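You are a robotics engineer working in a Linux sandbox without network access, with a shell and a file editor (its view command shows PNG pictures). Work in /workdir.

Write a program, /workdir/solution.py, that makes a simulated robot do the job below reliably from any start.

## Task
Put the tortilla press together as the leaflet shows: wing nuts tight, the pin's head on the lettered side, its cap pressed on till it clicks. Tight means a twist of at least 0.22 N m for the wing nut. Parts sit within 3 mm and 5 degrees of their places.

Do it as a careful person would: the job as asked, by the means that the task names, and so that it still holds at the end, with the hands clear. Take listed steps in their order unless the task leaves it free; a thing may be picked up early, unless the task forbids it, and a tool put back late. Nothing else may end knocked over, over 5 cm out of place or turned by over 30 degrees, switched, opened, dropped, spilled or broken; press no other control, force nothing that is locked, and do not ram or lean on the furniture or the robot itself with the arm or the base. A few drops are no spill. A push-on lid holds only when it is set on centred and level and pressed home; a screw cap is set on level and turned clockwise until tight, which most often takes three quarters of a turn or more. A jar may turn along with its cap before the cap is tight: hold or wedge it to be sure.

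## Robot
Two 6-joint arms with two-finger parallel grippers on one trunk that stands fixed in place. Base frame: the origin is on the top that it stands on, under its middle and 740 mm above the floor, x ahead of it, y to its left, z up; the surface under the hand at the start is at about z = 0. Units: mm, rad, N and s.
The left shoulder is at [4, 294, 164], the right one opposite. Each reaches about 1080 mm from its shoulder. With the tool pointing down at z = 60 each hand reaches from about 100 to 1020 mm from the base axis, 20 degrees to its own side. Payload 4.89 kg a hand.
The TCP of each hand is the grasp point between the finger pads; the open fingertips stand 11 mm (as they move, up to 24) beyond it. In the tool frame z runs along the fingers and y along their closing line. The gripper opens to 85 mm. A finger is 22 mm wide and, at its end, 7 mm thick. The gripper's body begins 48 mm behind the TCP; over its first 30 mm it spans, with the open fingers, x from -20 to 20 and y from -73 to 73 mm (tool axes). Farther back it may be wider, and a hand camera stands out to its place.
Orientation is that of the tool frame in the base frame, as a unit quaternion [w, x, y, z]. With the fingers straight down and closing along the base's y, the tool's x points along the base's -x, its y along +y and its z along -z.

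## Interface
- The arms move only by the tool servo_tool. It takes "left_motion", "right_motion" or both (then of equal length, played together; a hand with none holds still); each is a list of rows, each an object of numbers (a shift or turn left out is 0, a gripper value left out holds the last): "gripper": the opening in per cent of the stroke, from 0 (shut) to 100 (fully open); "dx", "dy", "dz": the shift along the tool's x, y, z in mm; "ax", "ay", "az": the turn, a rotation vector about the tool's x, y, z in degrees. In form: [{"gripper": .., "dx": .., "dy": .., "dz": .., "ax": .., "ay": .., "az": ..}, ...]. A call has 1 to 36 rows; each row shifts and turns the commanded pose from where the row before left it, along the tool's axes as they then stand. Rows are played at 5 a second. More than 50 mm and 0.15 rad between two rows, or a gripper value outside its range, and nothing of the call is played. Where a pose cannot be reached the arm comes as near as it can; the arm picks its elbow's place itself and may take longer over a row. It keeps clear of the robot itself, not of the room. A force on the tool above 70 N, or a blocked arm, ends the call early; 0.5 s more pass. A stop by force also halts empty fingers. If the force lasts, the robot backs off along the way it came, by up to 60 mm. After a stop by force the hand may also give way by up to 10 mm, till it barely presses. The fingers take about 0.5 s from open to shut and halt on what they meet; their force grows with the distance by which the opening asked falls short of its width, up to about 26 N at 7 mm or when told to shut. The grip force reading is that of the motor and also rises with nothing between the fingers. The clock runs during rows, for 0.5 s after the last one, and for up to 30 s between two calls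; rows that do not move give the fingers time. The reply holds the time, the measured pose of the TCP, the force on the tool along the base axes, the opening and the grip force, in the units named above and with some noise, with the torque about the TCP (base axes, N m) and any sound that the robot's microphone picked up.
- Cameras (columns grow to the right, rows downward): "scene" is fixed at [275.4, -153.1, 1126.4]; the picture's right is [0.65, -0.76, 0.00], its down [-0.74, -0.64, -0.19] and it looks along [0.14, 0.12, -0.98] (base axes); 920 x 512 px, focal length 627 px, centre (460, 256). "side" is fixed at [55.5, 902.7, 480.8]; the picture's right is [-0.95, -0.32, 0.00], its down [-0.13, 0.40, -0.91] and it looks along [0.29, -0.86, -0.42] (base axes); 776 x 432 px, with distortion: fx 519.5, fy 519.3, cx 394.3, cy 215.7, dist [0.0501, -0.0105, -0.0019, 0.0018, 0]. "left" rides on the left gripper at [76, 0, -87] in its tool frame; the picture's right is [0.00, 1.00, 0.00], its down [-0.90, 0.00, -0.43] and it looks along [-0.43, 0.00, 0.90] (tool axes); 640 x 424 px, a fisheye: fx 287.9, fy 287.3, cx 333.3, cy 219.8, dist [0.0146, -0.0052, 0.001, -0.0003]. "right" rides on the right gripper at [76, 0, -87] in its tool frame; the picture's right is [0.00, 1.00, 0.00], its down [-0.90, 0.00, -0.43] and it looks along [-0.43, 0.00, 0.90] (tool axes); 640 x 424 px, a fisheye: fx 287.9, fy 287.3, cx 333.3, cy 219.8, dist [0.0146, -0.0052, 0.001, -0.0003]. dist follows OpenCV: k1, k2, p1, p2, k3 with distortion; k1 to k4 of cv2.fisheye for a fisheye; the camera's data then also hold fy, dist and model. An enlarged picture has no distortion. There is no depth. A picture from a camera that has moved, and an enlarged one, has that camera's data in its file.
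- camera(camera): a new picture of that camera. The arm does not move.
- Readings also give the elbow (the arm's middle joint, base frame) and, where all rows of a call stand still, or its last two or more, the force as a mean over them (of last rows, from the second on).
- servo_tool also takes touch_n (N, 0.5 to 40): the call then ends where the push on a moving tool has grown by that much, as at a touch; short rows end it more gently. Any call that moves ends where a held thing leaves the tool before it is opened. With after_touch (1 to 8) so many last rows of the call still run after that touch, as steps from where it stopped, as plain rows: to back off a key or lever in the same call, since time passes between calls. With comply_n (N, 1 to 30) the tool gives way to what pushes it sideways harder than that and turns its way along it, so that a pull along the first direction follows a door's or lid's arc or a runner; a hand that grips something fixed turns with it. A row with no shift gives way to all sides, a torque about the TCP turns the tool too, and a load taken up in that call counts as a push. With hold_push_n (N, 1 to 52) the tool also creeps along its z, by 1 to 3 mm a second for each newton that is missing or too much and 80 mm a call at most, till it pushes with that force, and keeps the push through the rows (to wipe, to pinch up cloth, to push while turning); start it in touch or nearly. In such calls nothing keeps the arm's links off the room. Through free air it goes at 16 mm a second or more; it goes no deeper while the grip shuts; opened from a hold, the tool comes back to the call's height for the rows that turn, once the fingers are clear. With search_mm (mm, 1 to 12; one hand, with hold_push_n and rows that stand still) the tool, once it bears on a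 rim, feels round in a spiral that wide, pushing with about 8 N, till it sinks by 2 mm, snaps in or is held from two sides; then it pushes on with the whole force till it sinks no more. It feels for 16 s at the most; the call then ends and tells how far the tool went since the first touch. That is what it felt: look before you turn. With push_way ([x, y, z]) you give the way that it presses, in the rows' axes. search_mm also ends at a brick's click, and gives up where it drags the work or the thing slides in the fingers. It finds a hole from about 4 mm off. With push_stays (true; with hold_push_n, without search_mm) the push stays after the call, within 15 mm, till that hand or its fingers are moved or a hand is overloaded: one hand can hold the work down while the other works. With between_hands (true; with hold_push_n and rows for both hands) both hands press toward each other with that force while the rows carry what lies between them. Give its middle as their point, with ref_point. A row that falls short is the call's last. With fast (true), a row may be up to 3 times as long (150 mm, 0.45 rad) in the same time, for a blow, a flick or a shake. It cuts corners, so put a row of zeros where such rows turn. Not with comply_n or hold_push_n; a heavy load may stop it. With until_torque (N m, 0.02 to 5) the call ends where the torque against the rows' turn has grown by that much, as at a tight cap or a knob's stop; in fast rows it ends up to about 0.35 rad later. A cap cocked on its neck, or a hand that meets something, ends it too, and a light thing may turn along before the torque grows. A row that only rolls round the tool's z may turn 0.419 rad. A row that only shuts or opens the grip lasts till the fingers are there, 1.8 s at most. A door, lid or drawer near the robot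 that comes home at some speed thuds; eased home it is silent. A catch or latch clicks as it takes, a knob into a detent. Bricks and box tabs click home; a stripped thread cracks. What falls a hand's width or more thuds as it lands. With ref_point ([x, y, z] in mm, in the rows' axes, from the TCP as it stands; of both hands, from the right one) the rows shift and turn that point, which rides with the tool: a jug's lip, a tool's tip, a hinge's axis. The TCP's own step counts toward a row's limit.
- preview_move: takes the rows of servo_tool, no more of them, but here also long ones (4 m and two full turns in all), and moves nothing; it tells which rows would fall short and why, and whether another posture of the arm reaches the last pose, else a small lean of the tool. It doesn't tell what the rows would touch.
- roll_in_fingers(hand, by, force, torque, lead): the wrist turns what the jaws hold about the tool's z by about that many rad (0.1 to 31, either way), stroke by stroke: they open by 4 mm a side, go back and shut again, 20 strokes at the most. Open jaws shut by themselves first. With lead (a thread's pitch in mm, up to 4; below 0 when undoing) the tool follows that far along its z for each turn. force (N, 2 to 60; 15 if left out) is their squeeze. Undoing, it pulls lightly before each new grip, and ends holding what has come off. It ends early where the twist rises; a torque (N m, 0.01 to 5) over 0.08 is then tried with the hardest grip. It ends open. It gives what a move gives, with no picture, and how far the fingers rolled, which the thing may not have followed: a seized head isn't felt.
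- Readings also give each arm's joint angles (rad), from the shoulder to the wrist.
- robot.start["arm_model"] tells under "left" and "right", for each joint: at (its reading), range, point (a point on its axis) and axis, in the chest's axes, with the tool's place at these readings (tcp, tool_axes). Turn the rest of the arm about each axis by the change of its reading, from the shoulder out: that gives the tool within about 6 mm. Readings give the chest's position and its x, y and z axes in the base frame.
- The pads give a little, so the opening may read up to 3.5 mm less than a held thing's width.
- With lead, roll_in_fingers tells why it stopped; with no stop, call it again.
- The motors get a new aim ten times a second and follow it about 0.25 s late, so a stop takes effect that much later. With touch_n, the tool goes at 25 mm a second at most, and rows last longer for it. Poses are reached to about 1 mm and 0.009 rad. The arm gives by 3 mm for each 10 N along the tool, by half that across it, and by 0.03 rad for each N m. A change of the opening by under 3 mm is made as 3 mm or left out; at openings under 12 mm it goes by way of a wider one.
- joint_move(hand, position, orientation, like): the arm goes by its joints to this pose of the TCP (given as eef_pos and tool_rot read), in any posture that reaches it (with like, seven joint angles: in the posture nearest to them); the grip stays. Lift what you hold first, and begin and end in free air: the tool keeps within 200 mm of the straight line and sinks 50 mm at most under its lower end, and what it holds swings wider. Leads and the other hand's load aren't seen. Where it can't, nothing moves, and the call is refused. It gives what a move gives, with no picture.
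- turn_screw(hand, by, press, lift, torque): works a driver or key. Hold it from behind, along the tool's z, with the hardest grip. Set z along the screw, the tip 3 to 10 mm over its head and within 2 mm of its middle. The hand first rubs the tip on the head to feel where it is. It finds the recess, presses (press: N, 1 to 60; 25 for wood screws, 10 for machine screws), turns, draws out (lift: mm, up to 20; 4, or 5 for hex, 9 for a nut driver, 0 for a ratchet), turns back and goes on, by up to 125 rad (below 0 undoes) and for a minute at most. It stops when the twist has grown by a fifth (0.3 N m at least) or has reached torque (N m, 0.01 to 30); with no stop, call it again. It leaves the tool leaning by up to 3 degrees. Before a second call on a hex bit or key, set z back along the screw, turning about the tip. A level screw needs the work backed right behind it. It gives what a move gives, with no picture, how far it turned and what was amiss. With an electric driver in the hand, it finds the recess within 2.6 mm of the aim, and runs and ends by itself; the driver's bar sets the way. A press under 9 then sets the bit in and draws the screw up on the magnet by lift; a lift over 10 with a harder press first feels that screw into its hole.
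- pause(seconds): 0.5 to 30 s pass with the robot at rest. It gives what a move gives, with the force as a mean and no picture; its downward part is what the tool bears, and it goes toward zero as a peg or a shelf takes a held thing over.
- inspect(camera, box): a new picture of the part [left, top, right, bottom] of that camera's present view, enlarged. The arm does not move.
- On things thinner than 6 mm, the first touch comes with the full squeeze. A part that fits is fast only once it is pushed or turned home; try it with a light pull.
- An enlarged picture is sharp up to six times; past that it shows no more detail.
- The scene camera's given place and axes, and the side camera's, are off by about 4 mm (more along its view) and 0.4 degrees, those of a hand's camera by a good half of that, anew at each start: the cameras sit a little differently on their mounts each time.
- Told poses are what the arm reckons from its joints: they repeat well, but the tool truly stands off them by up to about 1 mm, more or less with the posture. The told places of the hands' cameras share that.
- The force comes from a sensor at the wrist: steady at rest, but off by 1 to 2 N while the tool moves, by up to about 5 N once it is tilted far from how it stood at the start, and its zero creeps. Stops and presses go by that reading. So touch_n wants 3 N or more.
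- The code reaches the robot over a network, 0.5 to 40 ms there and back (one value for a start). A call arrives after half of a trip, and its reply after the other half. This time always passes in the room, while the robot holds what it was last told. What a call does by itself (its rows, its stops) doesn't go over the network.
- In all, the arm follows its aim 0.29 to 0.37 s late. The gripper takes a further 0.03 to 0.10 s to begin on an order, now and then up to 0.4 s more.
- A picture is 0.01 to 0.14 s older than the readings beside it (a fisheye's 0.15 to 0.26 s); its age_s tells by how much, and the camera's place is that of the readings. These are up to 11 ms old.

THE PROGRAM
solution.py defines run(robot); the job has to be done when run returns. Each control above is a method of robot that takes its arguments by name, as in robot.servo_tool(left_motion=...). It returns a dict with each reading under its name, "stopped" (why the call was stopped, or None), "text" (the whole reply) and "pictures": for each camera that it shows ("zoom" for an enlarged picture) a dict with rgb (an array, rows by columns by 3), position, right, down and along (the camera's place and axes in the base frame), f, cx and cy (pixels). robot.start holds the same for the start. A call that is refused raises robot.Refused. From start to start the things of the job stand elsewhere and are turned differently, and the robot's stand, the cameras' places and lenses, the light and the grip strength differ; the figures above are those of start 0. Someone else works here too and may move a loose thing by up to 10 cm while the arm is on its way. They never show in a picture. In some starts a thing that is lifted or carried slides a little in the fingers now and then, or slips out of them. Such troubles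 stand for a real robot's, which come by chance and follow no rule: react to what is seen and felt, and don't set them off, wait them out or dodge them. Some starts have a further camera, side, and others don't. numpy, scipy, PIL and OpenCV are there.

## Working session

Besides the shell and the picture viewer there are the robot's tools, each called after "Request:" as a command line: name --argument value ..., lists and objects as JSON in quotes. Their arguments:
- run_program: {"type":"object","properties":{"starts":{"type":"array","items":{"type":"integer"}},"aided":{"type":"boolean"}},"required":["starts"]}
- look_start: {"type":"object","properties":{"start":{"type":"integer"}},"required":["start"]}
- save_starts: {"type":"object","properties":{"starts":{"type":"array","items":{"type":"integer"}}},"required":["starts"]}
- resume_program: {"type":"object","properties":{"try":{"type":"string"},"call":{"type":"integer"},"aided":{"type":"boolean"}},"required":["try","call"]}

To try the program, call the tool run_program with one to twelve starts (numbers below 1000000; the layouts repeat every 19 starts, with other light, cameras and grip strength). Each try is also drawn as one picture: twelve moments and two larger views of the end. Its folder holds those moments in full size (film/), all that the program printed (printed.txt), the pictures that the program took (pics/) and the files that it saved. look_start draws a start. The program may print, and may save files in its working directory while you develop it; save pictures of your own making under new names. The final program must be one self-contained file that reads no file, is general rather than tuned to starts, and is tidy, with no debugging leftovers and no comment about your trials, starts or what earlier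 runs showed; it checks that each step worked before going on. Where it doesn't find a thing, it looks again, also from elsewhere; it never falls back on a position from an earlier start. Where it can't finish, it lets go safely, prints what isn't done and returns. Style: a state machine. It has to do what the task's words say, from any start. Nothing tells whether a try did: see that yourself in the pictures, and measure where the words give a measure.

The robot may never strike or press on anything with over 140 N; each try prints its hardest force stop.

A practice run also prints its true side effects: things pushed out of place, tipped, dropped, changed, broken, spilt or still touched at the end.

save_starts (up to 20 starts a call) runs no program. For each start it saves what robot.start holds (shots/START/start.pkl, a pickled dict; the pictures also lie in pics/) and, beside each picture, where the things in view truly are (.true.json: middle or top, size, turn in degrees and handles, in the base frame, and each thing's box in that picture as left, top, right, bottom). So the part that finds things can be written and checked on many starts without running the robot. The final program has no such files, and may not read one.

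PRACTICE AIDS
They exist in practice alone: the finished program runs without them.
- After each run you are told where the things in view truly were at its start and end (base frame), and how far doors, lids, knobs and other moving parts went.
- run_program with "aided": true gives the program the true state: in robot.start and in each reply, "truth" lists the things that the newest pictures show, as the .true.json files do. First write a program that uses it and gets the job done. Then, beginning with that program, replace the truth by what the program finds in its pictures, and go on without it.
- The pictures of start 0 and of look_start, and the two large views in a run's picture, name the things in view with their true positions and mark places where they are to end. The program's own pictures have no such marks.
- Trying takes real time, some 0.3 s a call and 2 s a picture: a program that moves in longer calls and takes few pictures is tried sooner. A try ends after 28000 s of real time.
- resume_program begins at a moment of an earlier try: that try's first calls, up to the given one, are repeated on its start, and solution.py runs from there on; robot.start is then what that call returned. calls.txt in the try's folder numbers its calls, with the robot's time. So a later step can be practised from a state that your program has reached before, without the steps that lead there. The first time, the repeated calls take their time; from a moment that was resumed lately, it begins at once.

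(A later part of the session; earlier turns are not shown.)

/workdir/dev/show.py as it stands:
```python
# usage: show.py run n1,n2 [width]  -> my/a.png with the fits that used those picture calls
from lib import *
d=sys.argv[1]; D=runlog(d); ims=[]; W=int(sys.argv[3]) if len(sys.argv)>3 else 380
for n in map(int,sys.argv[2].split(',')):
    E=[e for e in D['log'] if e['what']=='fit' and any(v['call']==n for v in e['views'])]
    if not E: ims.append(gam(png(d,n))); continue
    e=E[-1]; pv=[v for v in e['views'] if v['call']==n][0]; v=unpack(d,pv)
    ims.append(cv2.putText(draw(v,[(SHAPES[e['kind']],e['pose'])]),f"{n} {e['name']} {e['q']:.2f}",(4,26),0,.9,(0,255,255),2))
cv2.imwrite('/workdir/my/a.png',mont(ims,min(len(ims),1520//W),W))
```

```bash
cd /workdir && tail -3 runs/017_start2/trace.txt runs/017_start4/trace.txt runs/017_start12/trace.txt | cut -c1-200; cat src/c_vision.py; python3 dev/show.py 017_start0 163,174,176,178,180
```

```text
# ---------------------------------------------------------------- fitting shapes to pictures

DIRECTIONS = 8


def tones(rgb, blur):
    """Logarithmic brightness, redness and yellowness."""
    level = np.log(cv2.GaussianBlur(rgb.astype(np.float32), (0, 0), blur) + 12)
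    return np.dstack([level.mean(2), 1.5 * (level[..., 0] - level[..., 1]), level[..., 1] - level[..., 2]])


def edge_maps(image, window=11):
    """Contrast of the crisp edges across each direction, and the level of the grain."""
    gx, gy = cv2.Sobel(image, -1, 1, 0, scale=1 / 8), cv2.Sobel(image, -1, 0, 1, scale=1 / 8)
    xx, xy, yy = (gx * gx).sum(2), (gx * gy).sum(2), (gy * gy).sum(2)
    maps = []
    for t in np.arange(DIRECTIONS) * np.pi / DIRECTIONS:
        across = float(np.cos(t) ** 2) * xx + float(np.sin(2 * t)) * xy + float(np.sin(t) ** 2) * yy
        sharp = np.sqrt(np.maximum(0, across - 1.5 * (xx + yy - across)))
        maps.append(cv2.morphologyEx(sharp, cv2.MORPH_TOPHAT, np.ones((window, window), np.uint8)))
    return np.array(maps), float(np.sqrt(np.median(xx + yy)))


def direction_bins(normals):
    return np.round(np.arctan2(normals[:, 1], normals[:, 0]) * DIRECTIONS / np.pi).astype(int) % DIRECTIONS


def fisheye_pixels(lens, points):
    """Where points, given in the camera's frame, lie in its wide picture."""
    slant = np.arctan2(np.linalg.norm(points[..., :2], axis=-1, keepdims=True), points[..., 2:])
    bent = slant * (1 + sum(k * slant ** (2 * n + 2) for n, k in enumerate(lens["dist"])))
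    return unit(points[..., :2]) * bent * (lens["f"], lens["fy"]) + (lens["cx"], lens["cy"])


class View:
    """An enlarged picture with its camera's pose and what may stand in the way.

    The blockers are (thing or None, shape, pose) as they stood then, the fingers first.
    """

    def __init__(self, picture, pose, blockers, capsules):
        self.rgb, self.pose, self.blockers, self.capsules = picture["rgb"], pose, blockers, capsules
        self.focal = picture["f"]
        self.centre = np.array([picture["cx"], picture["cy"]]) - 0.5
        self.size = np.array(self.rgb.shape[1::-1])

    @cached_property
    def tones(self):
        return tones(self.rgb, 1.2)

    @cached_property
    def edges(self):
        return edge_maps(self.tones)

    @cached_property
    def robot_mask(self):
        """Where the robot's own links and fingers stand in the picture."""
        _, fingers, tool = self.blockers[0]
        mask = self.silhouette(fingers.solids, tool, 2)
        for *middle, radius in beads(self.capsules):
            depth = carry(inverse(self.pose), middle)[2]
            if depth > 2 * radius:
                slant = np.linalg.norm(middle - self.pose[:3, 3]) / depth
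                cv2.circle(mask, self.project(middle).astype(int), int((radius + 22) * slant * self.scale(middle)), 1, -1)
        return mask

    def silhouette(self, solids, pose, grow=0.0):
        """Where the solids, grown by so many mm, stand in the picture."""
        mask = np.zeros(self.size[::-1], np.uint8)
        for solid in solids:
            corners = carry(pose, solid.corners)
            if carry(inverse(self.pose), corners)[:, 2].min() > 15:
                hull = cv2.convexHull(np.round(self.project(corners)).astype(np.int32))
                cv2.fillConvexPoly(mask, hull, 1)
                cv2.polylines(mask, [hull], True, 1, 1 + round(2 * grow * self.scale(corners.mean(0))))
        return mask

    def contains(self, pixels):
        return ((pixels > 3) & (pixels < self.size - 4)).all(-1)

    def colours(self, points, thing=None):
        """The tones at those of the points that are in sight."""
        pixels = np.round(self.project(points)).astype(int)
        seen = self.contains(pixels) & ~self.covered(points, thing)
        return self.tones[pixels[seen, 1], pixels[seen, 0]]

    def strength(self, contrast):
        grain = self.edges[1]
        return np.clip((contrast - 0.8 * grain) / (0.004 + 1.5 * grain), 0, 1)

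    def project(self, points):
        local = carry(inverse(self.pose), points)
        return local[..., :2] / np.maximum(local[..., 2:], 1e-3) * self.focal + self.centre

    def scale(self, point):
        """Pixels to a mm at this point."""
        return self.focal / max(carry(inverse(self.pose), point)[2], 20.0)

    def mind(self, things):
        self.blockers[1:] = [(thing, thing.shape, thing.pose) for thing in things]

    def covered(self, points, thing):
        """Which of the points are hidden by anything but this thing."""
        hidden = np.zeros(len(points), bool)
        for owner, shape, pose in self.blockers:
            if owner is None or owner is not thing:
                back = inverse(pose)
                hidden |= shape.hides(carry(back, points), carry(back, self.pose[:3, 3]), 0.5)
        return hidden

    def outline(self, shape, pose, thing=None, blocked=True):
        """The shape's edge points in sight: index, pixel and direction across the edge."""
        index = shape.outline(carry(inverse(pose), self.pose[:3, 3]))
        points = carry(pose, shape.points[index])
        pixels = self.project(points)
        along = self.project(points + 0.1 * shape.tangents[index] @ pose[:3, :3].T) - pixels
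        keep = self.contains(pixels) & (np.linalg.norm(along, axis=1) > 0.03 * self.scale(carry(pose, shape.centre)))
        if blocked:
            keep[keep] = ~self.covered(points[keep], thing)
        return index[keep], pixels[keep], unit(along[keep])[:, ::-1] * (1, -1)

    def nearest_edges(self, pixels, normals, reach):
        """Offset (px) to the likeliest edge across each point, and its strength."""
        steps = np.arange(-reach - 1, reach + 2)
        stack = self.edges[0].reshape(-1, self.size[0])
        rows = direction_bins(normals)[:, None] * self.size[1]
        profile = 0
        for aside in (-2, 0, 2):
            spots = (pixels + aside * normals[:, ::-1] * (1, -1))[:, None] + steps[:, None] * normals[:, None]
            spots = np.clip(spots, 0, self.size - 1.01)
            profile = profile + cv2.remap(stack, spots[..., 0].astype(np.float32),
                                          (spots[..., 1] + rows).astype(np.float32), cv2.INTER_LINEAR) / 3
        before, middle, after = profile[:, :-2], profile[:, 1:-1], profile[:, 2:]
        peaks = np.where((middle >= after) & (middle > before), middle, 0)
        merit = (self.strength(peaks) + 0.3 * peaks / (peaks + 0.03)) * np.exp(-(steps[1:-1] / reach) ** 2)
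        pick = np.arange(len(pixels)), merit.argmax(1)
        curve = np.minimum(before[pick] - 2 * middle[pick] + after[pick], -1e-9)
        offset = steps[1:-1][pick[1]] + np.clip(0.5 * (before[pick] - after[pick]) / curve, -0.5, 0.5)
        return offset, self.strength(peaks[pick])


def refine(sights, pose, pivot, spread, reaches=(2.5, 1.5, 1.0, 0.6), thing=None, prior=None):
    """Move the pose till the edges of each (shape, view) lie on those of the picture.

    The spread says how far, in mm and degrees about the pivot's axes, it may stray from the prior.
    """
    prior = pose if prior is None else prior
    stiffness = 1 / np.r_[spread[:3], np.radians(spread[3:])] ** 2
    back = inverse(pivot)
    for reach in reaches:
        slopes, misses, trust = [], [], []
        for shape, view in sights:
            index, pixels, normals = view.outline(shape, pose, thing)
            if len(index) < 4:
                continue
            points = carry(back @ pose, shape.points[index])
            scale = view.scale(carry(pivot, points.mean(0)))
            offset, strength = view.nearest_edges(pixels, normals, max(3, round(reach * scale)))
            moves = [np.tile(axis, (len(points), 1)) for axis in (X, Y, Z)]
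            moves += [np.cross(axis, points) for axis in (X, Y, Z)]
            slopes.append(np.column_stack(
                [np.sum((view.project(carry(pivot, points + 1e-3 * move)) - pixels) * normals, 1) for move in moves])
                / (1e-3 * scale))
            misses.append(offset / scale)
            weights = shape.weights[index]
            trust.append(strength * weights * 1500 / max(weights.sum(), 60))
        if not slopes:
            break
        slopes, misses, trust = np.vstack(slopes), np.concatenate(misses), np.concatenate(trust)
        strayed = untwist(back @ pose @ inverse(prior) @ pivot)
        step = np.zeros(6)
        for width in reach * np.array([1, 0.7, 0.5, 0.4, 0.35, 0.35]):
            weighted = slopes.T * trust / (1 + ((slopes @ step - misses) / width) ** 2) ** 2
            step = np.linalg.solve(weighted @ slopes + np.diag(stiffness), weighted @ misses - stiffness * strayed)
        pose = pivot @ twist(step) @ back @ pose
    return pose


def support(shape, pose, views, thing=None, slack=0.35):
    """The share of the shape's edges in sight that the pictures bear out."""
    found, total = 0.0, 5.0
    for view in views:
        index, pixels, normals = view.outline(shape, pose, thing)
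        if len(index):
            width = max(1.3, slack * view.scale(carry(pose, shape.points[index].mean(0))))
            offset, strength = view.nearest_edges(pixels, normals, int(1.5 * width + 2))
            found += shape.weights[index] @ (strength * np.exp(-(offset / width) ** 4))
            total += shape.weights[index].sum()
    return found / total


def slide(shape, poses, views, reach, thing=None, grid=0.8):
    """Shift each pose, all about the same middle, to where it matches best; best ones first."""
    middle = carry(poses[0], shape.centre)
    offsets = np.stack(np.meshgrid(*[np.arange(-round(r / grid / k), round(r / grid / k) + 1) * grid * k
                                     for r, k in zip(reach, (1, 1, 2))]), -1).reshape(-1, 3)
    tables = []
    for view in views:
        zoom = min(1.0, 1 / (grid * view.scale(middle)))
        cells = np.round((view.project(middle + offsets) - view.project(middle)) * zoom).astype(int)
        border = int(np.abs(cells).max()) + 1
        kernel = np.ones((2 * round(0.7 / zoom) + 1,) * 2, np.uint8)
        maps = [cv2.resize(cv2.dilate(view.strength(cv2.blur(m, (3, 3))), kernel), None, fx=zoom, fy=zoom,
                           interpolation=cv2.INTER_AREA) for m in view.edges[0]]
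        maps = np.pad([cv2.GaussianBlur(m, (0, 0), 0.7) for m in maps], ((0, 0), (border,) * 2, (border,) * 2))
        windows = np.lib.stride_tricks.sliding_window_view(maps, (2 * border + 1,) * 2, (1, 2))
        tables.append((view, zoom, cells + border, windows))
    ranked = []
    for pose in poses:
        found, total = np.zeros(len(offsets)), 5.0
        for view, zoom, cells, windows in tables:
            index, pixels, normals = view.outline(shape, pose, thing, blocked=len(poses) == 1)
            some = slice(None, None, len(index) // 150 + 1)
            x, y = np.minimum((pixels[some] + 0.5) * zoom, np.array(windows.shape[2:0:-1]) - 1).astype(int).T
            weights = shape.weights[index[some]].astype(np.float32) * some.step
            table = np.tensordot(weights, windows[direction_bins(normals[some]), y, x], 1)
            found += table[cells[:, 1], cells[:, 0]]
            total += weights.sum()
        best = found.argmax()
        ranked.append((found[best] / total, moved(pose, offsets[best])))
    return [pose for _, pose in sorted(ranked, key=lambda entry: -entry[0])]tail: option used in invalid context -- 3
```

View /workdir/my/a.png

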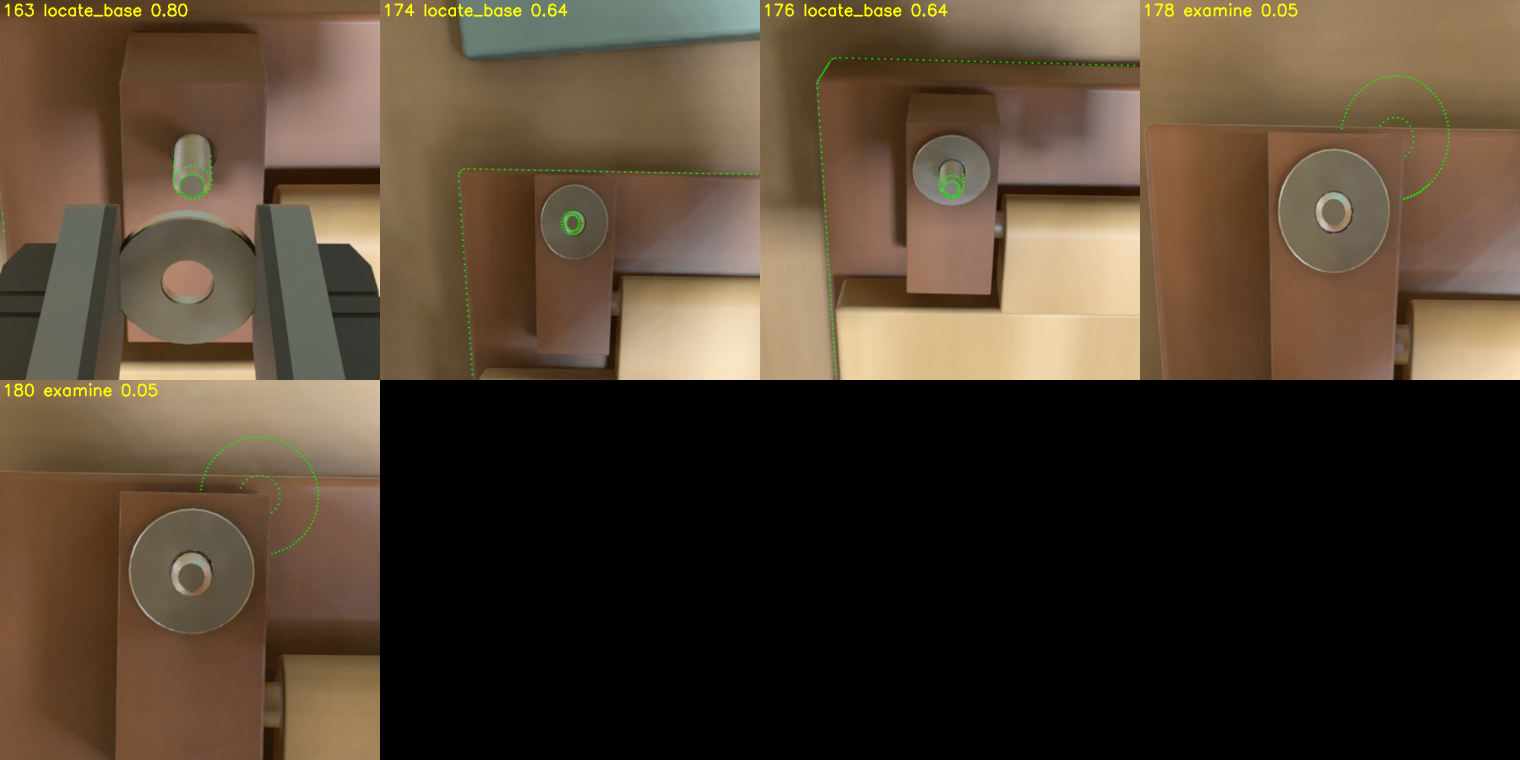

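```bash
cd /workdir && cut -c1-220 runs/017_start6/trace.txt | grep -v '^stroke False' | sed -n 45,330p | cut -c1-170
```

```text
inspect call 112 t=241 cpu=141 bearing block on the lettered side
   examine block q=0.95 moved [ 0.2  2.7  3.1  1.2 -1.3  0.4] pics [114, 116] 
make_plan call 116 t=248 cpu=142 
   plan right staging=False w24 g0.5 take 1.3/1deg/o38 put 1.4/0deg
sight_place call 117 t=253 cpu=142 
   locate_base base q=0.89 moved [ 0.8  0.2 -1.4  0.   0.  -0. ] pics [119, 121] 
pick call 121 t=259 cpu=142 
   confirm block q=0.97 moved [ 0.2 -0.4  0.1  0.  -0.1  0. ] pics [124] 
   measure_hold block q=0.97 moved [-0.2 -0.   0.4  0.2  0.6  0.1] pics [133] 
align call 133 t=284 cpu=143 
   measure_hold block q=0.97 moved [-0.   0.   0.1  0.1 -0.1 -0.1] pics [135] 
   locate_base base q=0.88 moved [-0.   0.   0.   0.  -0.  -0.1] pics [119, 121, 136] 
insert call 136 t=289 cpu=143 
   [138] row 28 (right hand): the force on the tool changed by as mu 
short 0.900216643108172
let_go call 139 t=300 cpu=143 
verify call 141 t=304 cpu=143 
   locate_base base q=0.84 moved [ 0.  -0.1  0.8 -0.   0.  -0. ] pics [144, 146] 
   share 0.98
verify bearing block on the lettered side 0.2 0.5 [0.15 0.04 0.16]
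choose call 146 t=310 cpu=143 
inspect call 146 t=310 cpu=143 washer on the plain side
setback: neither hand has a sight of the washer
recover call 147 t=315 cpu=144 
survey call 147 t=315 cpu=144 
    [('base', [346, -5, 56]), ('plate board', [337, 337, 5]), ('fittings board', [333, -300, 12]), ('leaflet', [572, -1, 134]), ('lever', [229, 338, 22]), ('washer', [354
choose call 158 t=333 cpu=150 
inspect call 158 t=333 cpu=150 washer on the plain side
setback: neither hand has a sight of the washer
recover call 159 t=341 cpu=150 
survey call 159 t=341 cpu=150 
    [('base', [346, -5, 56]), ('plate board', [337, 337, 5]), ('fittings board', [333, -300, 12]), ('leaflet', [572, -1, 134]), ('lever', [227, 337, 22]), ('washer', [355
choose call 170 t=358 cpu=157 
inspect call 170 t=358 cpu=157 washer on the plain side
   examine pin q=0.79 moved [  2.7   1.3  -1.8   0.3  -0.3 -17.3] pics [173, 175] 
   examine washer q=0.91 moved [ -1.6   2.1   2.3  -2.9  -0.7 -50.7] pics [177, 179] 
make_plan call 179 t=377 cpu=159 
   plan right staging=False w20 g0.0 take 1.2/0deg/o34 put 1.6/0deg
sight_place call 180 t=381 cpu=160 
   locate_base base q=0.85 moved [-0.7  0.1  0.   0.  -0.  -0. ] pics [182, 184] 
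pick call 184 t=389 cpu=160 
   confirm washer q=0.95 moved [ 0.2 -0.1  0.   0.  -0.  -0.1] pics [187] 
   measure_hold washer q=0.95 moved [-0.1  0.  -0.1  0.2  0.   0. ] pics [194] 
align call 194 t=408 cpu=160 
   measure_hold washer q=0.94 moved [-0.1  0.   0.   0.   0.6  0. ] pics [196] 
   locate_base base q=0.86 moved [-0.1  0.1 -0.3  0.  -0.  -0. ] pics [182, 184, 197] 
insert call 197 t=411 cpu=161 
   [199] row 12 (right hand): the force on the tool changed by as mu 
short 0.8685476206618524
let_go call 200 t=418 cpu=161 
verify call 202 t=422 cpu=161 
   locate_base base q=0.86 moved [-0.2 -0.3  0.6  0.   0.  -0. ] pics [205, 207] 
   share 0.96
verify washer on the plain side 0.5 0.7 [ 0.16  0.35 -0.38]
choose call 207 t=428 cpu=161 
inspect call 207 t=428 cpu=161 washer on the lettered side
   examine washer q=0.96 moved [-1.6  2.   2.4 -0.4  2.8 -2.1] pics [209, 211] 
make_plan call 211 t=433 cpu=161 
   plan right staging=False w20 g0.0 take 1.1/2deg/o34 put 1.8/0deg
sight_place call 212 t=438 cpu=162 
   locate_base base q=0.82 moved [ 0.3  0.2 -0.  -0.  -0.  -0. ] pics [214, 216] 
pick call 216 t=445 cpu=163 
   confirm washer q=0.95 moved [ 0.1 -0.3  0.  -0.   0.1  0.4] pics [219] 
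   measure_hold washer q=0.94 moved [-0.2 -0.  -0.1  0.3 -0.9  0. ] pics [225] 
align call 225 t=462 cpu=163 
   measure_hold washer q=0.94 moved [-0.1 -0.1 -0.   0.2  0.3 -0. ] pics [227] 
   locate_base base q=0.83 moved [0.  0.1 0.  0.  0.  0.1] pics [214, 216, 228] 
insert call 228 t=466 cpu=163 
   [233] row 6 (right hand): the force on the tool changed by as muc 
short 10.760575340478153
   [235] row 2 (right hand): it sank and bears again, or is held fro 
short after search 1.8620721255990382
let_go call 235 t=486 cpu=163 
verify call 237 t=490 cpu=163 
   locate_base base q=0.86 moved [ 0.  -0.2 -0.5  0.  -0.  -0. ] pics [240, 242] 
   share 0.94
verify washer on the lettered side 0.3 0.8 [-0.24  0.03  0.09]
choose call 242 t=497 cpu=164 
inspect call 242 t=497 cpu=164 wing nut on the plain side
   examine nut q=0.85 moved [ 1.7  0.3  3.3 -0.2 -2.7  0.4] pics [244, 246] 
make_plan call 246 t=502 cpu=165 
   plan right staging=False w14 g0.0 take 1.7/1deg/o28 put 0.7/0deg
sight_place call 247 t=507 cpu=165 
   locate_base base q=0.71 moved [ 0.4 -0.1  1.6  0.  -0.  -0. ] pics [249, 251] 
pick call 251 t=514 cpu=165 
   confirm nut q=0.94 moved [-0.3  0.2  0.   0.  -0.   0.2] pics [254] 
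   measure_hold nut q=0.92 moved [-0.1  0.  -0.  -0.1 -0.5  0.3] pics [260] 
align call 260 t=533 cpu=166 
   measure_hold nut q=0.89 moved [ 0.1 -0.  -0.   0.  -0.1  0.2] pics [262] 
   locate_base base q=0.78 moved [-0.4 -0.1 -0.6  0.  -0.  -0. ] pics [249, 251, 263] 
insert call 263 t=538 cpu=166 
   [266] row 7 (right hand): the force on the tool changed by as muc 
short 5.324182578357017
screw call 267 t=546 cpu=166 
thread 3.07 [ 0.63  1.1  -7.89] None
   [306] row 4 (right hand): the torque grew by the amount asked; th 
stroke True 139 -0.6 [-0.12 -0.24 29.56] [ 0.02 -0.05  0.24] 0.07 13.2
   [308] row 2 (right hand): the torque grew by the amount asked; th 
stroke True 134 -0.6 [-0.12 -0.34 29.56] [-0.51  0.12 -0.01] 0.11 13.2
stroke True 130 -0.6 [-0.12 -0.34 29.56] [-0.47 -0.38  0.23] 0.12 12.8
stroke True 126 -0.6 [-0.12 -0.44 29.56] [-0.2  -0.5  -0.26] 0.2 12.8
stroke True 122 -0.6 [-0.12 -0.44 29.56] [-0.45 -0.28  0.57] 0.16 13.2
stroke True 118 -0.6 [-0.22 -0.44 29.56] [-0.03 -0.08 -0.24] 0.21 13.2
stroke True 114 -0.7 [-0.22 -0.44 29.56] [-0.05  0.27 -0.05] 0.3 13.2
stroke True 110 -0.7 [-0.22 -0.44 29.56] [-0.11 -0.19 -0.13] 0.31 13.2
stroke True 106 -0.7 [-0.22 -0.44 29.56] [ 0.55 -0.11 -0.2 ] 0.34 13.2
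verify call 318 t=700 cpu=166 
   locate_base base q=0.00 moved [ 1.  -0.3 -0.9 -0.  -0.   0.2] pics [321, 323] the base is not where it was seen
setback: the base is not where it was seen
recover call 323 t=706 cpu=167 
survey call 323 t=706 cpu=167 
    [('base', [346, -5, 57]), ('plate board', [337, 337, 5]), ('fittings board', [332, -298, 12]), ('leaflet', [572, -1, 134]), ('lever', [451, 574, 13]), ('pin', [346, -
choose call 333 t=722 cpu=174 
inspect call 333 t=722 cpu=174 wing nut on the plain side
   examine pin q=0.79 moved [  3.5   1.6  -2.1   0.4  -0.1 -11.7] pics [335, 337] 
   examine nut q=0.83 moved [ 2.8  0.7  3.8  3.4 -9.3  0.4] pics [339, 341] 
make_plan call 341 t=740 cpu=176 
   plan right staging=False w36 g1.7 take 2.2/1deg/o50 put 0.7/0deg
sight_place call 342 t=744 cpu=176 
   locate_base base q=0.73 moved [ 0.8 -0.5  0.4 -0.   0.  -0. ] pics [344, 346] 
pick call 346 t=751 cpu=177 
   confirm nut q=0.94 moved [-0.  -0.2  0.  -0.  -0.  -0.2] pics [349] 
   measure_hold nut q=0.94 moved [-0.  -0.2  0.  -1.   0.1  0.3] pics [354] 
align call 354 t=766 cpu=177 
   measure_hold nut q=0.93 moved [-0.   0.1  0.   0.  -0.  -0.1] pics [356] 
   locate_base base q=0.74 moved [ 0.1  0.1 -0.3  0.  -0.  -1. ] pics [344, 346, 357] 
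insert call 357 t=770 cpu=177 
   [359] row 4 (right hand): the force on the tool changed by as muc 
short 10.545088719302576
   [361] row 2 (right hand): it sank and bears again, or is held fro 
short after search 10.34548497240624
back_out call 361 t=781 cpu=177 
   locate_base base q=0.75 moved [-0.3 -0.7  1.1 -0.  -0.   0.5] pics [364, 366] 
align call 366 t=789 cpu=178 
   measure_hold nut q=0.93 moved [0.  0.2 0.1 1.3 0.  0.2] pics [368] 
   locate_base base q=0.71 moved [-0.2  0.6 -2.   0.  -0.  -0. ] pics [364, 366, 369] 
insert call 369 t=792 cpu=178 
   [371] row 4 (right hand): the force on the tool changed by as muc 
short 11.643394027055294
   [373] row 2 (right hand): it sank and bears again, or is held fro 
short after search 11.14380435046204
back_out call 373 t=804 cpu=178 
   locate_base base q=0.81 moved [-0.2 -0.4  0.3  0.  -0.  -0. ] pics [376, 378] 
align call 378 t=812 cpu=179 
   measure_hold nut q=0.90 moved [-0.   0.3  0.1  2.3  0.1  0.2] pics [380] 
   locate_base base q=0.73 moved [ 0.   0.  -0.6  0.  -0.  -0. ] pics [376, 378, 381] 
insert call 381 t=814 cpu=179 
   [383] row 4 (right hand): the force on the tool changed by as muc 
short 11.699724867526522
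   [385] row 2 (right hand): it sank and bears again, or is held fro 
short after search 11.100000753443705
back_out call 385 t=827 cpu=179 
setback: the wing nut on the plain side does not go in
recover call 386 t=830 cpu=179 
   [388] row 20 (right hand): the force on the tool changed by as mu 
survey call 391 t=843 cpu=179 
    [('base', [346, -4, 56]), ('plate board', [337, 337, 5]), ('fittings board', [332, -299, 12]), ('leaflet', [572, -1, 134]), ('lever', [229, 338, 22]), ('pin', [345, -
choose call 403 t=864 cpu=190 
inspect call 403 t=864 cpu=190 wing nut on the plain side
   examine nut q=0.51 moved [ -8.7   1.6   0.2  -4.4 -20.5  33.5] pics [406, 408] 
setback: a close look does not show the nut
recover call 408 t=883 cpu=191 
survey call 408 t=883 cpu=191 
    [('base', [346, -4, 56]), ('plate board', [337, 337, 5]), ('fittings board', [332, -299, 12]), ('leaflet', [572, -1, 134]), ('lever', [227, 338, 22]), ('pin', [346, -
choose call 419 t=902 cpu=204 
inspect call 419 t=902 cpu=204 wing nut on the plain side
   examine nut q=0.40 moved [-13.   -5.9  12.4 -11.9   0.6 -14.6] pics [422, 424] 
setback: a close look does not show the nut
recover call 424 t=924 cpu=205 
survey call 424 t=924 cpu=205 
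    [('base', [346, -4, 56]), ('plate board', [337, 337, 5]), ('fittings board', [332, -299, 12]), ('leaflet', [572, -1, 134]), ('lever', [456, 574, 12]), ('pin', [346, -
choose call 434 t=941 cpu=213 
inspect call 434 t=941 cpu=213 wing nut on the plain side
   examine pin q=0.81 moved [  4.6  -2.3  -2.    2.9  -4.4 -80.8] pics [436, 438] 
   examine nut q=0.81 moved [ 3.5  0.5  3.7  3.8  3.2 -2.3] pics [440, 442] 
make_plan call 442 t=959 cpu=215 
   plan right staging=False w4 g2.0 take 2.2/1deg/o18 put 0.7/0deg
sight_place call 443 t=964 cpu=216 
   locate_base base q=0.81 moved [-0.2 -0.2  0.5  0.  -0.  -0.5] pics [445, 447] 
pick call 447 t=971 cpu=216 
   confirm nut q=0.90 moved [-0.7  0.6 -0.  -0.  -0.   0.5] pics [450] 
   measure_hold nut q=0.82 moved [-0.5 -0.1  0.  -0.3 -0.3  0.3] pics [457] 
align call 457 t=993 cpu=217 
   measure_hold nut q=0.79 moved [ 0.1 -0.   0.  -0.  -0.1  0.1] pics [459] 
   locate_base base q=0.65 moved [-0.   0.   2.2  0.  -0.   0.5] pics [445, 447, 460] 
insert call 460 t=998 cpu=217 
   [462] row 6 (right hand): the force on the tool changed by as muc 
short 9.012966158018154
   [464] row 2 (right hand): it sank and bears again, or is held fro 
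short after search 8.914466719257241
back_out call 464 t=1010 cpu=217 
   locate_base base q=0.82 moved [ 0.4 -0.7 -1.4  0.  -0.  -0.1] pics [467, 469] 
align call 469 t=1018 cpu=217 
   measure_hold nut q=0.82 moved [-0.1  0.1  0.   0.1 -0.  -0.1] pics [471] 
   locate_base base q=0.75 moved [ 0.1  0.  -0.3  0.  -0.   0. ] pics [467, 469, 472] 
insert call 472 t=1021 cpu=218 
   [474] row 5 (right hand): the force on the tool changed by as muc 
short 10.712021038084357
   [476] row 2 (right hand): it sank and bears again, or is held fro 
short after search 10.412947949632533
back_out call 476 t=1033 cpu=218 
   locate_base base q=0.78 moved [0.1 0.2 0.9 0.  0.  0.1] pics [479, 481] 
align call 481 t=1040 cpu=218 
   measure_hold nut q=0.80 moved [-0.   0.   0.  -0.1 -0.  -0.1] pics [483] 
   locate_base base q=0.63 moved [ 0.   0.   2.2  0.  -0.  -0. ] pics [479, 481, 484] 
insert call 484 t=1043 cpu=219 
   [486] row 7 (right hand): the force on the tool changed by as muc 
short 7.384680361924096
screw call 487 t=1050 cpu=219 
   [488] row 6 (right hand): the torque grew by the amount asked; th 
thread -0.2 [-0.33 -0.05 -0.89] stopped in row 6 (right hand): the torque grew by the amount asked; the commanded pose is now the measured one
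back_out call 490 t=1055 cpu=219 
setback: the wing nut on the plain side does not go in
recover call 491 t=1058 cpu=219 
   [492] row 19 (right hand): the held thing left the tool; the comm 
setback: the nut slipped out of the fingers
recover call 492 t=1062 cpu=219 
finish call 492 t=1062 cpu=219 
report call 493 t=1066 cpu=219 
not done: the wing nut on the plain side
not done: the wing nut on the lettered side
not done: the lever
not done: the lever pin
not done: the pin cap
end t 1065.7 calls 493
```

```bash
cd /workdir && cat src/h_find.py; grep -n "def hides" -A22 src/a_geom.py
```

```text
# ---------------------------------------------------------------- finding the large things

MAP_STEP = 2.0
MAP_X, MAP_Y = np.arange(40, 700, MAP_STEP), np.arange(-700, 660, MAP_STEP)
TEAL = np.array([-0.36, 0.04])
BOARDS = ("plate board", "fittings board")
PAPER = np.array([0.09, 0.09])
# For each: the size and middle of its top face, and the heights at which that may lie.
FACES = {
    "base": ((300, 190), (0, 0, 23), (23,)),
    "plate": ((185, 180), (-117.5, 0, 17), (27, 17)),
    "plate board": ((290, 280), (0, 0, 9), (9,)),
    "fittings board": ((220, 240), (0, 0, 9), (9,)),
    "lever": ((256, 22), (122, 0, 12), (34, 24, 29)),
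}


def table_edge(picture, eye, outward, across):
    """How far the wood of the table reaches outward, in a wide picture; None where no edge shows."""
    steps = np.arange(450, 850, 4.0)
    pixels = fisheye_pixels(picture, carry(inverse(eye), steps[:, None, None] * outward + across))
    strip = cv2.remap(tones(picture["rgb"], 0.7), pixels.astype(np.float32) - 0.5, None, cv2.INTER_LINEAR)
    fall = np.convolve(np.percentile(strip[..., 1], 60, axis=1), np.repeat([-0.2, 0.2], 5), "valid")
    return float(steps[fall.argmax() + 4] + 2) if fall.max() > 0.06 else None


def on_map(view, image, height):
    """An image of this view laid out on the table's map; zero where the view has nothing."""
    pixels = view.project(np.stack(np.broadcast_arrays(MAP_X[:, None], MAP_Y, height), -1))
    return cv2.remap(image.astype(np.float32), pixels.astype(np.float32), None, cv2.INTER_LINEAR)


def open_ground(view, room, through, overhang=-20):
    """Where the view shows the table, or things of the kinds that are looked through."""
    x, y = (MAP_X[0], room.front - 12), (room.right + 20, room.right + TABLE_WIDTH + overhang)
    mask = (view.silhouette([box(x, y, (0, 25))], frame()) > view.robot_mask).astype(np.uint8)
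    for thing in room.things:
        margin = 16 if thing.kind == "leaflet" else 3.5
        mask &= 1 - view.silhouette(thing.shape.solids[thing.kind in through:], thing.pose, margin)
    mask[:4], mask[-4:], mask[:, :4], mask[:, -4:] = 0, 0, 0, 0
    return mask


def blend(views, images, masks, height):
    """The mean on the map of the views' images, each where its mask holds."""
    weights = [on_map(view, mask, height)[..., None] > 0.99 for view, mask in zip(views, masks)]
    total = sum(np.atleast_3d(on_map(view, image, height)) * weight
                for view, image, weight in zip(views, images, weights))
    return (total / np.maximum(sum(weights), 1)).astype(np.float32)


def edge_lean(view, height):
    """For each cell of the map, twice the direction across its edge, as a vector that grows with the contrast."""
    image = on_map(view, view.tones, height)
    gx, gy = cv2.Sobel(image, -1, 0, 1, scale=1 / 8), cv2.Sobel(image, -1, 1, 0, scale=1 / 8)
    xx, xy, yy = (gx * gx).sum(2), (gx * gy).sum(2), (gy * gy).sum(2)
    return np.dstack([xx - yy, 2 * xy]) / (xx + yy + 0.012 ** 2)[..., None]


def rectangles(views, masks, size, height, count):
    """The likeliest places of a level rectangle at this height: (x, y, yaw), best first."""
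    weights = [on_map(view, mask, height)[..., None] > 0.99 for view, mask in zip(views, masks)]
    lean = sum(edge_lean(view, height) * weight for view, weight in zip(views, weights)) / np.maximum(sum(weights), 1)
    lean = cv2.GaussianBlur(lean.astype(np.float32), (0, 0), 0.8)
    cells = np.array(lean.shape[:2])
    length, width = (round(edge / MAP_STEP / 2) for edge in size)
    found = []
    for yaw in np.arange(0, 180, 2.0):
        axes = turn(Z, yaw)[:2, :2]
        extent = (np.abs(axes.T) @ cells).astype(int)
        origin = cells / 2 - axes @ extent / 2
        turned = cv2.warpAffine(lean @ turn(Z, 2 * yaw)[:2, 0].astype(np.float32),
                                np.column_stack([axes[::-1, ::-1], origin[::-1]]), tuple(extent[::-1]),
                                flags=cv2.INTER_LINEAR | cv2.WARP_INVERSE_MAP)
        ends = cv2.blur(np.maximum(turned, 0), (2 * width + 1, 1))
        sides = cv2.blur(np.maximum(-turned, 0), (1, 2 * length + 1))
        score = sum(np.roll(np.sqrt(np.abs(edge)), side * step, axis) for side in SIDES
                    for edge, step, axis in ((ends, length, 0), (sides, width, 1)))
        for _ in range(3):
            best, cell = cv2.minMaxLoc(score)[1::2]
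            cv2.circle(score, cell, 5, 0, -1)
            found.append((best, *((origin + axes @ cell[::-1]) * MAP_STEP + (MAP_X[0], MAP_Y[0])), yaw))
    places = []
    for _, x, y, yaw in sorted(found, reverse=True):
        if all(np.hypot(x - a, y - b) > 9 or abs((yaw - c + 90) % 180 - 90) > 5 for a, b, c in places):
            places.append((x, y, yaw))
    return places[:count]


def colour_fit(kind, pose, views):
    """How well the colours suit: the boards are teal up to their edges, and nothing else is."""
    size, middle, _ = FACES[kind]

    def teal_share(grow):
        corners = np.array([(1, 1), (-1, 1), (-1, -1), (1, -1), (1, 1)]) * (np.divide(size, 2) + grow)
        ring = np.vstack([np.linspace(a, b, 15) for a, b in zip(corners, corners[1:])])
        seen = np.vstack([view.colours(carry(pose, lift_outline(ring, 2, 1) + middle)) for view in views])
        return np.sum(seen[:, 1] < -0.1) / (len(seen) + 1)

    return teal_share(-8) * (1 - teal_share(8)) if "board" in kind else 1 - teal_share(-7)


def fit_large(kind, pose, views, reaches=(6, 4, 2.5, 1.5), thing=None):
    shape = SHAPES[kind]
    spread = (8, 8, 0.3, 2, 0.3, 4) if kind == "lever" else (8, 8, 0.3, 0.02, 0.02, 4)
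    return refine([(shape, view) for view in views], pose, pose @ shift(*shape.centre), spread, reaches, thing)


def show_room(views, room):
    for view in views:
        view.mind(room.things)


def still_there(thing, views, least):
    pose = fit_large(thing.kind, thing.pose, views, thing=thing)
    return gap(pose, thing.pose)[0] < 8 and support(thing.shape, pose, views, thing, 1.5) > least


def find_flat(kind, views, room):
    """The best pose of a large thing with a flat top, and how well the pictures bear it out."""
    size, middle, heights = FACES[kind]
    show_room(views, room)
    masks = [open_ground(view, room, BOARDS, 40) for view in views]
    fits = []
    for height in heights:
        for x, y, yaw in rectangles(views, masks, size, height, 5):
            for flip in range(0, 360, 90 if abs(size[0] - size[1]) <= 10 else 180):
                pose = fit_large(kind, shift(x, y, height) @ turn(Z, yaw + flip) @ shift(*np.negative(middle)), views)
                fits.append((support(SHAPES[kind], pose, views, slack=1.5) * colour_fit(kind, pose, views), pose))
    return max(fits, key=lambda fit: fit[0])


def find_leaflet(views, room):
    """The leaflet's pose from the edge where its paper meets the table, and how well that shows."""
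    show_room(views, room)
    colours = blend(views, [view.tones[..., 1:] for view in views],
                    [open_ground(view, room, BOARDS) for view in views], 3)
    teal = colours[colours[..., 0] < -0.2]
    cast = np.median(teal, 0) - TEAL if len(teal) > 500 else 0
    paper = (np.linalg.norm(colours - cast - PAPER, axis=2) < 0.1) & colours.any(2)
    paper = cv2.morphologyEx(paper.astype(np.uint8), cv2.MORPH_OPEN, np.ones((3, 3), np.uint8))
    count, labels, stats, _ = cv2.connectedComponentsWithStats(
        cv2.morphologyEx(paper, cv2.MORPH_CLOSE, np.ones((7, 7), np.uint8)))
    if count < 2:
        return 0.0, frame()
    cells = np.argwhere(labels == 1 + stats[1:, cv2.CC_STAT_AREA].argmax()) * MAP_STEP + (MAP_X[0], MAP_Y[0])
    fits = []
    for yaw in np.arange(-40, 41, 2.0):
        local = cells @ turn(Z, yaw)[:2, :2]
        foot = np.percentile(local[:, 0], 1)
        along = local[local[:, 0] < foot + 12, 1]
        fits.append((len(along), turn(Z, yaw) @ shift(foot, np.mean(np.percentile(along, (1, 99))))))
    pose = fit_large("leaflet", max(fits, key=lambda fit: fit[0])[1], views, (12, 8, 5, 3, 2))
    return support(SHAPES["leaflet"], pose, views, slack=3), pose


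# ---------------------------------------------------------------- finding the small things

WANTED = {"block": 2, "washer": 2, "nut": 2, "pin": 1, "cap": 1}
HOLDERS = [("washer", (-60, 20, 19)), ("washer", (0, 20, 19)), ("pin", (65, 11, 21))]
# The share of its edges that a close picture of a thing shows at the least.
SURE = {"block": 0.7, "washer": 0.75, "nut": 0.58, "pin": 0.58, "cap": 0.65, "plate": 0.5, "lever": 0.5}
# The ways a thing may lie, as (roll, pitch, step of the yaw, range of the yaw); the usual ones first.
LIES = {
    "block": ([(0, 0, 8, 360), (90, 0, 8, 360), (-90, 0, 8, 360), (180, 0, 8, 360)],
              [(roll, pitch, 8, 360) for roll in (0, 90, -90) for pitch in (15, -15)]
              + [(roll, 0, 8, 360) for roll in (25, -25)] + [(0, 90, 12, 360), (0, -90, 12, 360)]),
    "washer": ([(0, 0, 360, 360)], [(25, 0, 45, 360), (55, 0, 30, 360)]),
    "nut": ([(0, 0, 10, 180), (114, 0, 10, 360)],
            [(roll, pitch, 12, 360) for roll, pitch in ((0, 22), (0, 50), (25, 0), (55, 0), (85, 0), (145, 0),
                                                        (180, 0), (110, 22), (110, -22), (30, 30), (-30, 30))]),
    "pin": ([(90, 0, 3, 360), (96, 0, 3, 360)], [(80, 0, 3, 360), (104, 0, 3, 360), (0, 0, 360, 360)]),
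    "cap": ([(0, 0, 360, 360), (180, 0, 360, 360), (90, 0, 15, 360)], [(35, 0, 30, 360), (65, 0, 20, 360),
                                                                      (115, 0, 20, 360), (145, 0, 30, 360)]),
}


def strange_edges(view, room):
    """The edges in each direction that no known thing accounts for, and where the view can tell."""
    mask = open_ground(view, room, FLATS)
    for thing in room.things:
        if thing.kind in FLATS:
            for corner in carry(thing.pose, thing.shape.solids[0].corners[2::5]):
                cv2.circle(mask, view.project(corner).astype(int), round(7 * view.scale(corner)), 0, -1)
    contrast = view.edges[0] * mask
    return view.strength(contrast) * contrast / (contrast + 0.04), mask


def strange_spots(views, room):
    """The map of places where unaccounted edges cross, as they do all round a small part."""
    crossings, masks = [], []
    for view in views:
        edges, mask = strange_edges(view, room)
        gathered = np.array([cv2.GaussianBlur(image, (0, 0), 6 * view.focal / view.pose[2, 3]) for image in edges])
        crossings.append(np.minimum(gathered, np.roll(gathered, DIRECTIONS // 2, 0)).mean(0))
        masks.append(cv2.dilate(mask, np.ones((17, 17), np.uint8)))
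    return blend(views, crossings, masks, 14)[..., 0]


def fit_small(kind, pose, views, reaches, thing=None, spread=(3, 3, 3, 10, 10, 10)):
    shape = SHAPES[kind]
    return refine([(shape, view) for view in views], pose, frame(carry(pose, shape.centre)), spread, reaches, thing)


def identify(kind, lies, views, point, reach, grid, thing=None, tries=5):
    """Fits of a small thing that lies within reach of the point: (support, pose), best first."""
    shape = SHAPES[kind]
    poses = [moved(turn(Z, yaw) @ turn(Y, pitch) @ turn(X, roll) @ shift(*-shape.centre), point)
             for roll, pitch, step, whole in lies for yaw in range(0, whole, step)]
    fits = [fit_small(kind, pose, views, grid * np.array([2.5, 1.8, 1.2, 0.8]), thing)
            for pose in slide(shape, poses, views, reach, thing, grid)[:tries]]
    return sorted(((support(shape, pose, views, thing, 0.45 * grid), pose) for pose in fits), key=lambda fit: -fit[0])


def redness(kind, pose, views):
    corners = SHAPES[kind].solids[0].corners
    points = carry(pose, (corners + corners.mean(0)) / 2)
    seen = np.vstack([view.colours(points) for view in views])
    return float(np.median(seen[:, 1])) if len(seen) else 0.0


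def name_spot(kinds, views, room, point):
    """The kind of thing that best accounts for the edges at a point: (merit, kind, pose)."""
    views = [view for view in views if view.contains(view.project(point))]
    show_room(views, room)
    strange = [strange_edges(view, room)[0].max(0) * view.silhouette([lathe([(20, -1), (20, 1)])], frame(point))
               for view in views]
    options = []
    for kind in kinds:
        shape = SHAPES[kind]
        share, pose = identify(kind, LIES[kind][0], views, point, (shape.radius, shape.radius, 8), 1.6, tries=3)[0]
        inside = sum(np.sum(edges * view.silhouette(shape.solids, pose, 2.5)) for edges, view in zip(strange, views))
        covered = inside / (1e-6 + sum(np.sum(edges) for edges in strange))
        red = redness(kind, pose, views)
        suits = red > 0.6 if kind == "cap" else 0.15 < red < 1.0 if kind == "block" else red < 0.6
        options.append((share * covered ** 0.5 * (1 if suits else 0.4), kind, pose))
    return max(options, key=lambda option: option[0])


def missing_small(room):
    return [kind for kind, count in WANTED.items() if len(room.all(kind)) < count]


def find_small(views, room, ruled_out):
    """Add the small things that the room lacks: those on their holders, then those that lie about.

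    Ruled out are pairs of a kind and a point where a close look did not bear it out.
    """
    def kinds_at(point):
        return [kind for kind in missing_small(room)
                if all(kind != other or np.linalg.norm((point - spot)[:2]) > 20 for other, spot in ruled_out)]

    board = room.first("fittings board")
    show_room(views, room)
    for kind, holder in HOLDERS if board else ():
        point = carry(board.pose, holder)
        if kind in kinds_at(point) and all(np.linalg.norm(thing.middle - point) > 12 for thing in room.all(kind)):
            share, pose = identify(kind, LIES[kind][0], views, point, (8, 8, 3), 1.6, tries=3)[0]
            if share > 0.75 * SURE[kind]:
                room.things.append(Thing(kind, pose))
    tried = []
    while missing_small(room) and len(tried) < 14:
        spots = strange_spots(views, room)
        for cell in tried:
            cv2.circle(spots, cell, 8, 0, -1)
        tried.append(cv2.minMaxLoc(spots)[3])
        point = np.array([MAP_X[tried[-1][1]], MAP_Y[tried[-1][0]], 0])
        point[2] = room.height(point) + 9
        if kinds_at(point):
            merit, kind, pose = name_spot(kinds_at(point), views, room, point)
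            if merit > 0.3:
                room.things.append(Thing(kind, pose))
97:    def hides(self, points, eye, margin):
98-        """Which points the body, grown by the margin, hides from the eye."""
99-        hidden = np.zeros(len(points), bool)
100-        rays = points - eye
101-        near = np.linalg.norm(np.cross(self.centre - eye, unit(rays)), axis=1) < self.radius + margin + 1
102-        speed = rays[near] @ self.normals.T
103-        reach = (self.levels + margin - self.normals @ eye) / np.where(np.abs(speed) < 1e-9, 1e-9, speed)
104-        enter = np.where(speed <= -1e-9, reach, 0).max(1)
105-        leave = np.where(speed > -1e-9, reach, 1).min(1)
106-        hidden[near] = enter < np.minimum(leave, 1)
107-        return hidden
108-
109-
110-def lift_outline(outline, axis, level):
111-    return np.insert(np.asarray(outline, float), axis, level, axis=1)
112-
113-
114-def prism(outline, axis, low, high):
115-    return Solid([lift_outline(outline, axis, level) for level in (low, high)])
116-
117-
118-def box(x, y, z):
119-    return prism([(x[0], y[0]), (x[1], y[0]), (x[1], y[1]), (x[0], y[1])], 2, *z)
--
214:    def hides(self, points, eye, margin):
215-        if not (np.linalg.norm(np.cross(self.centre - eye, unit(points - eye)), axis=1) < self.radius + 2).any():
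216-            return np.zeros(len(points), bool)
217-        return np.any([solid.hides(points, eye, margin) for solid in self.solids], 0)
```

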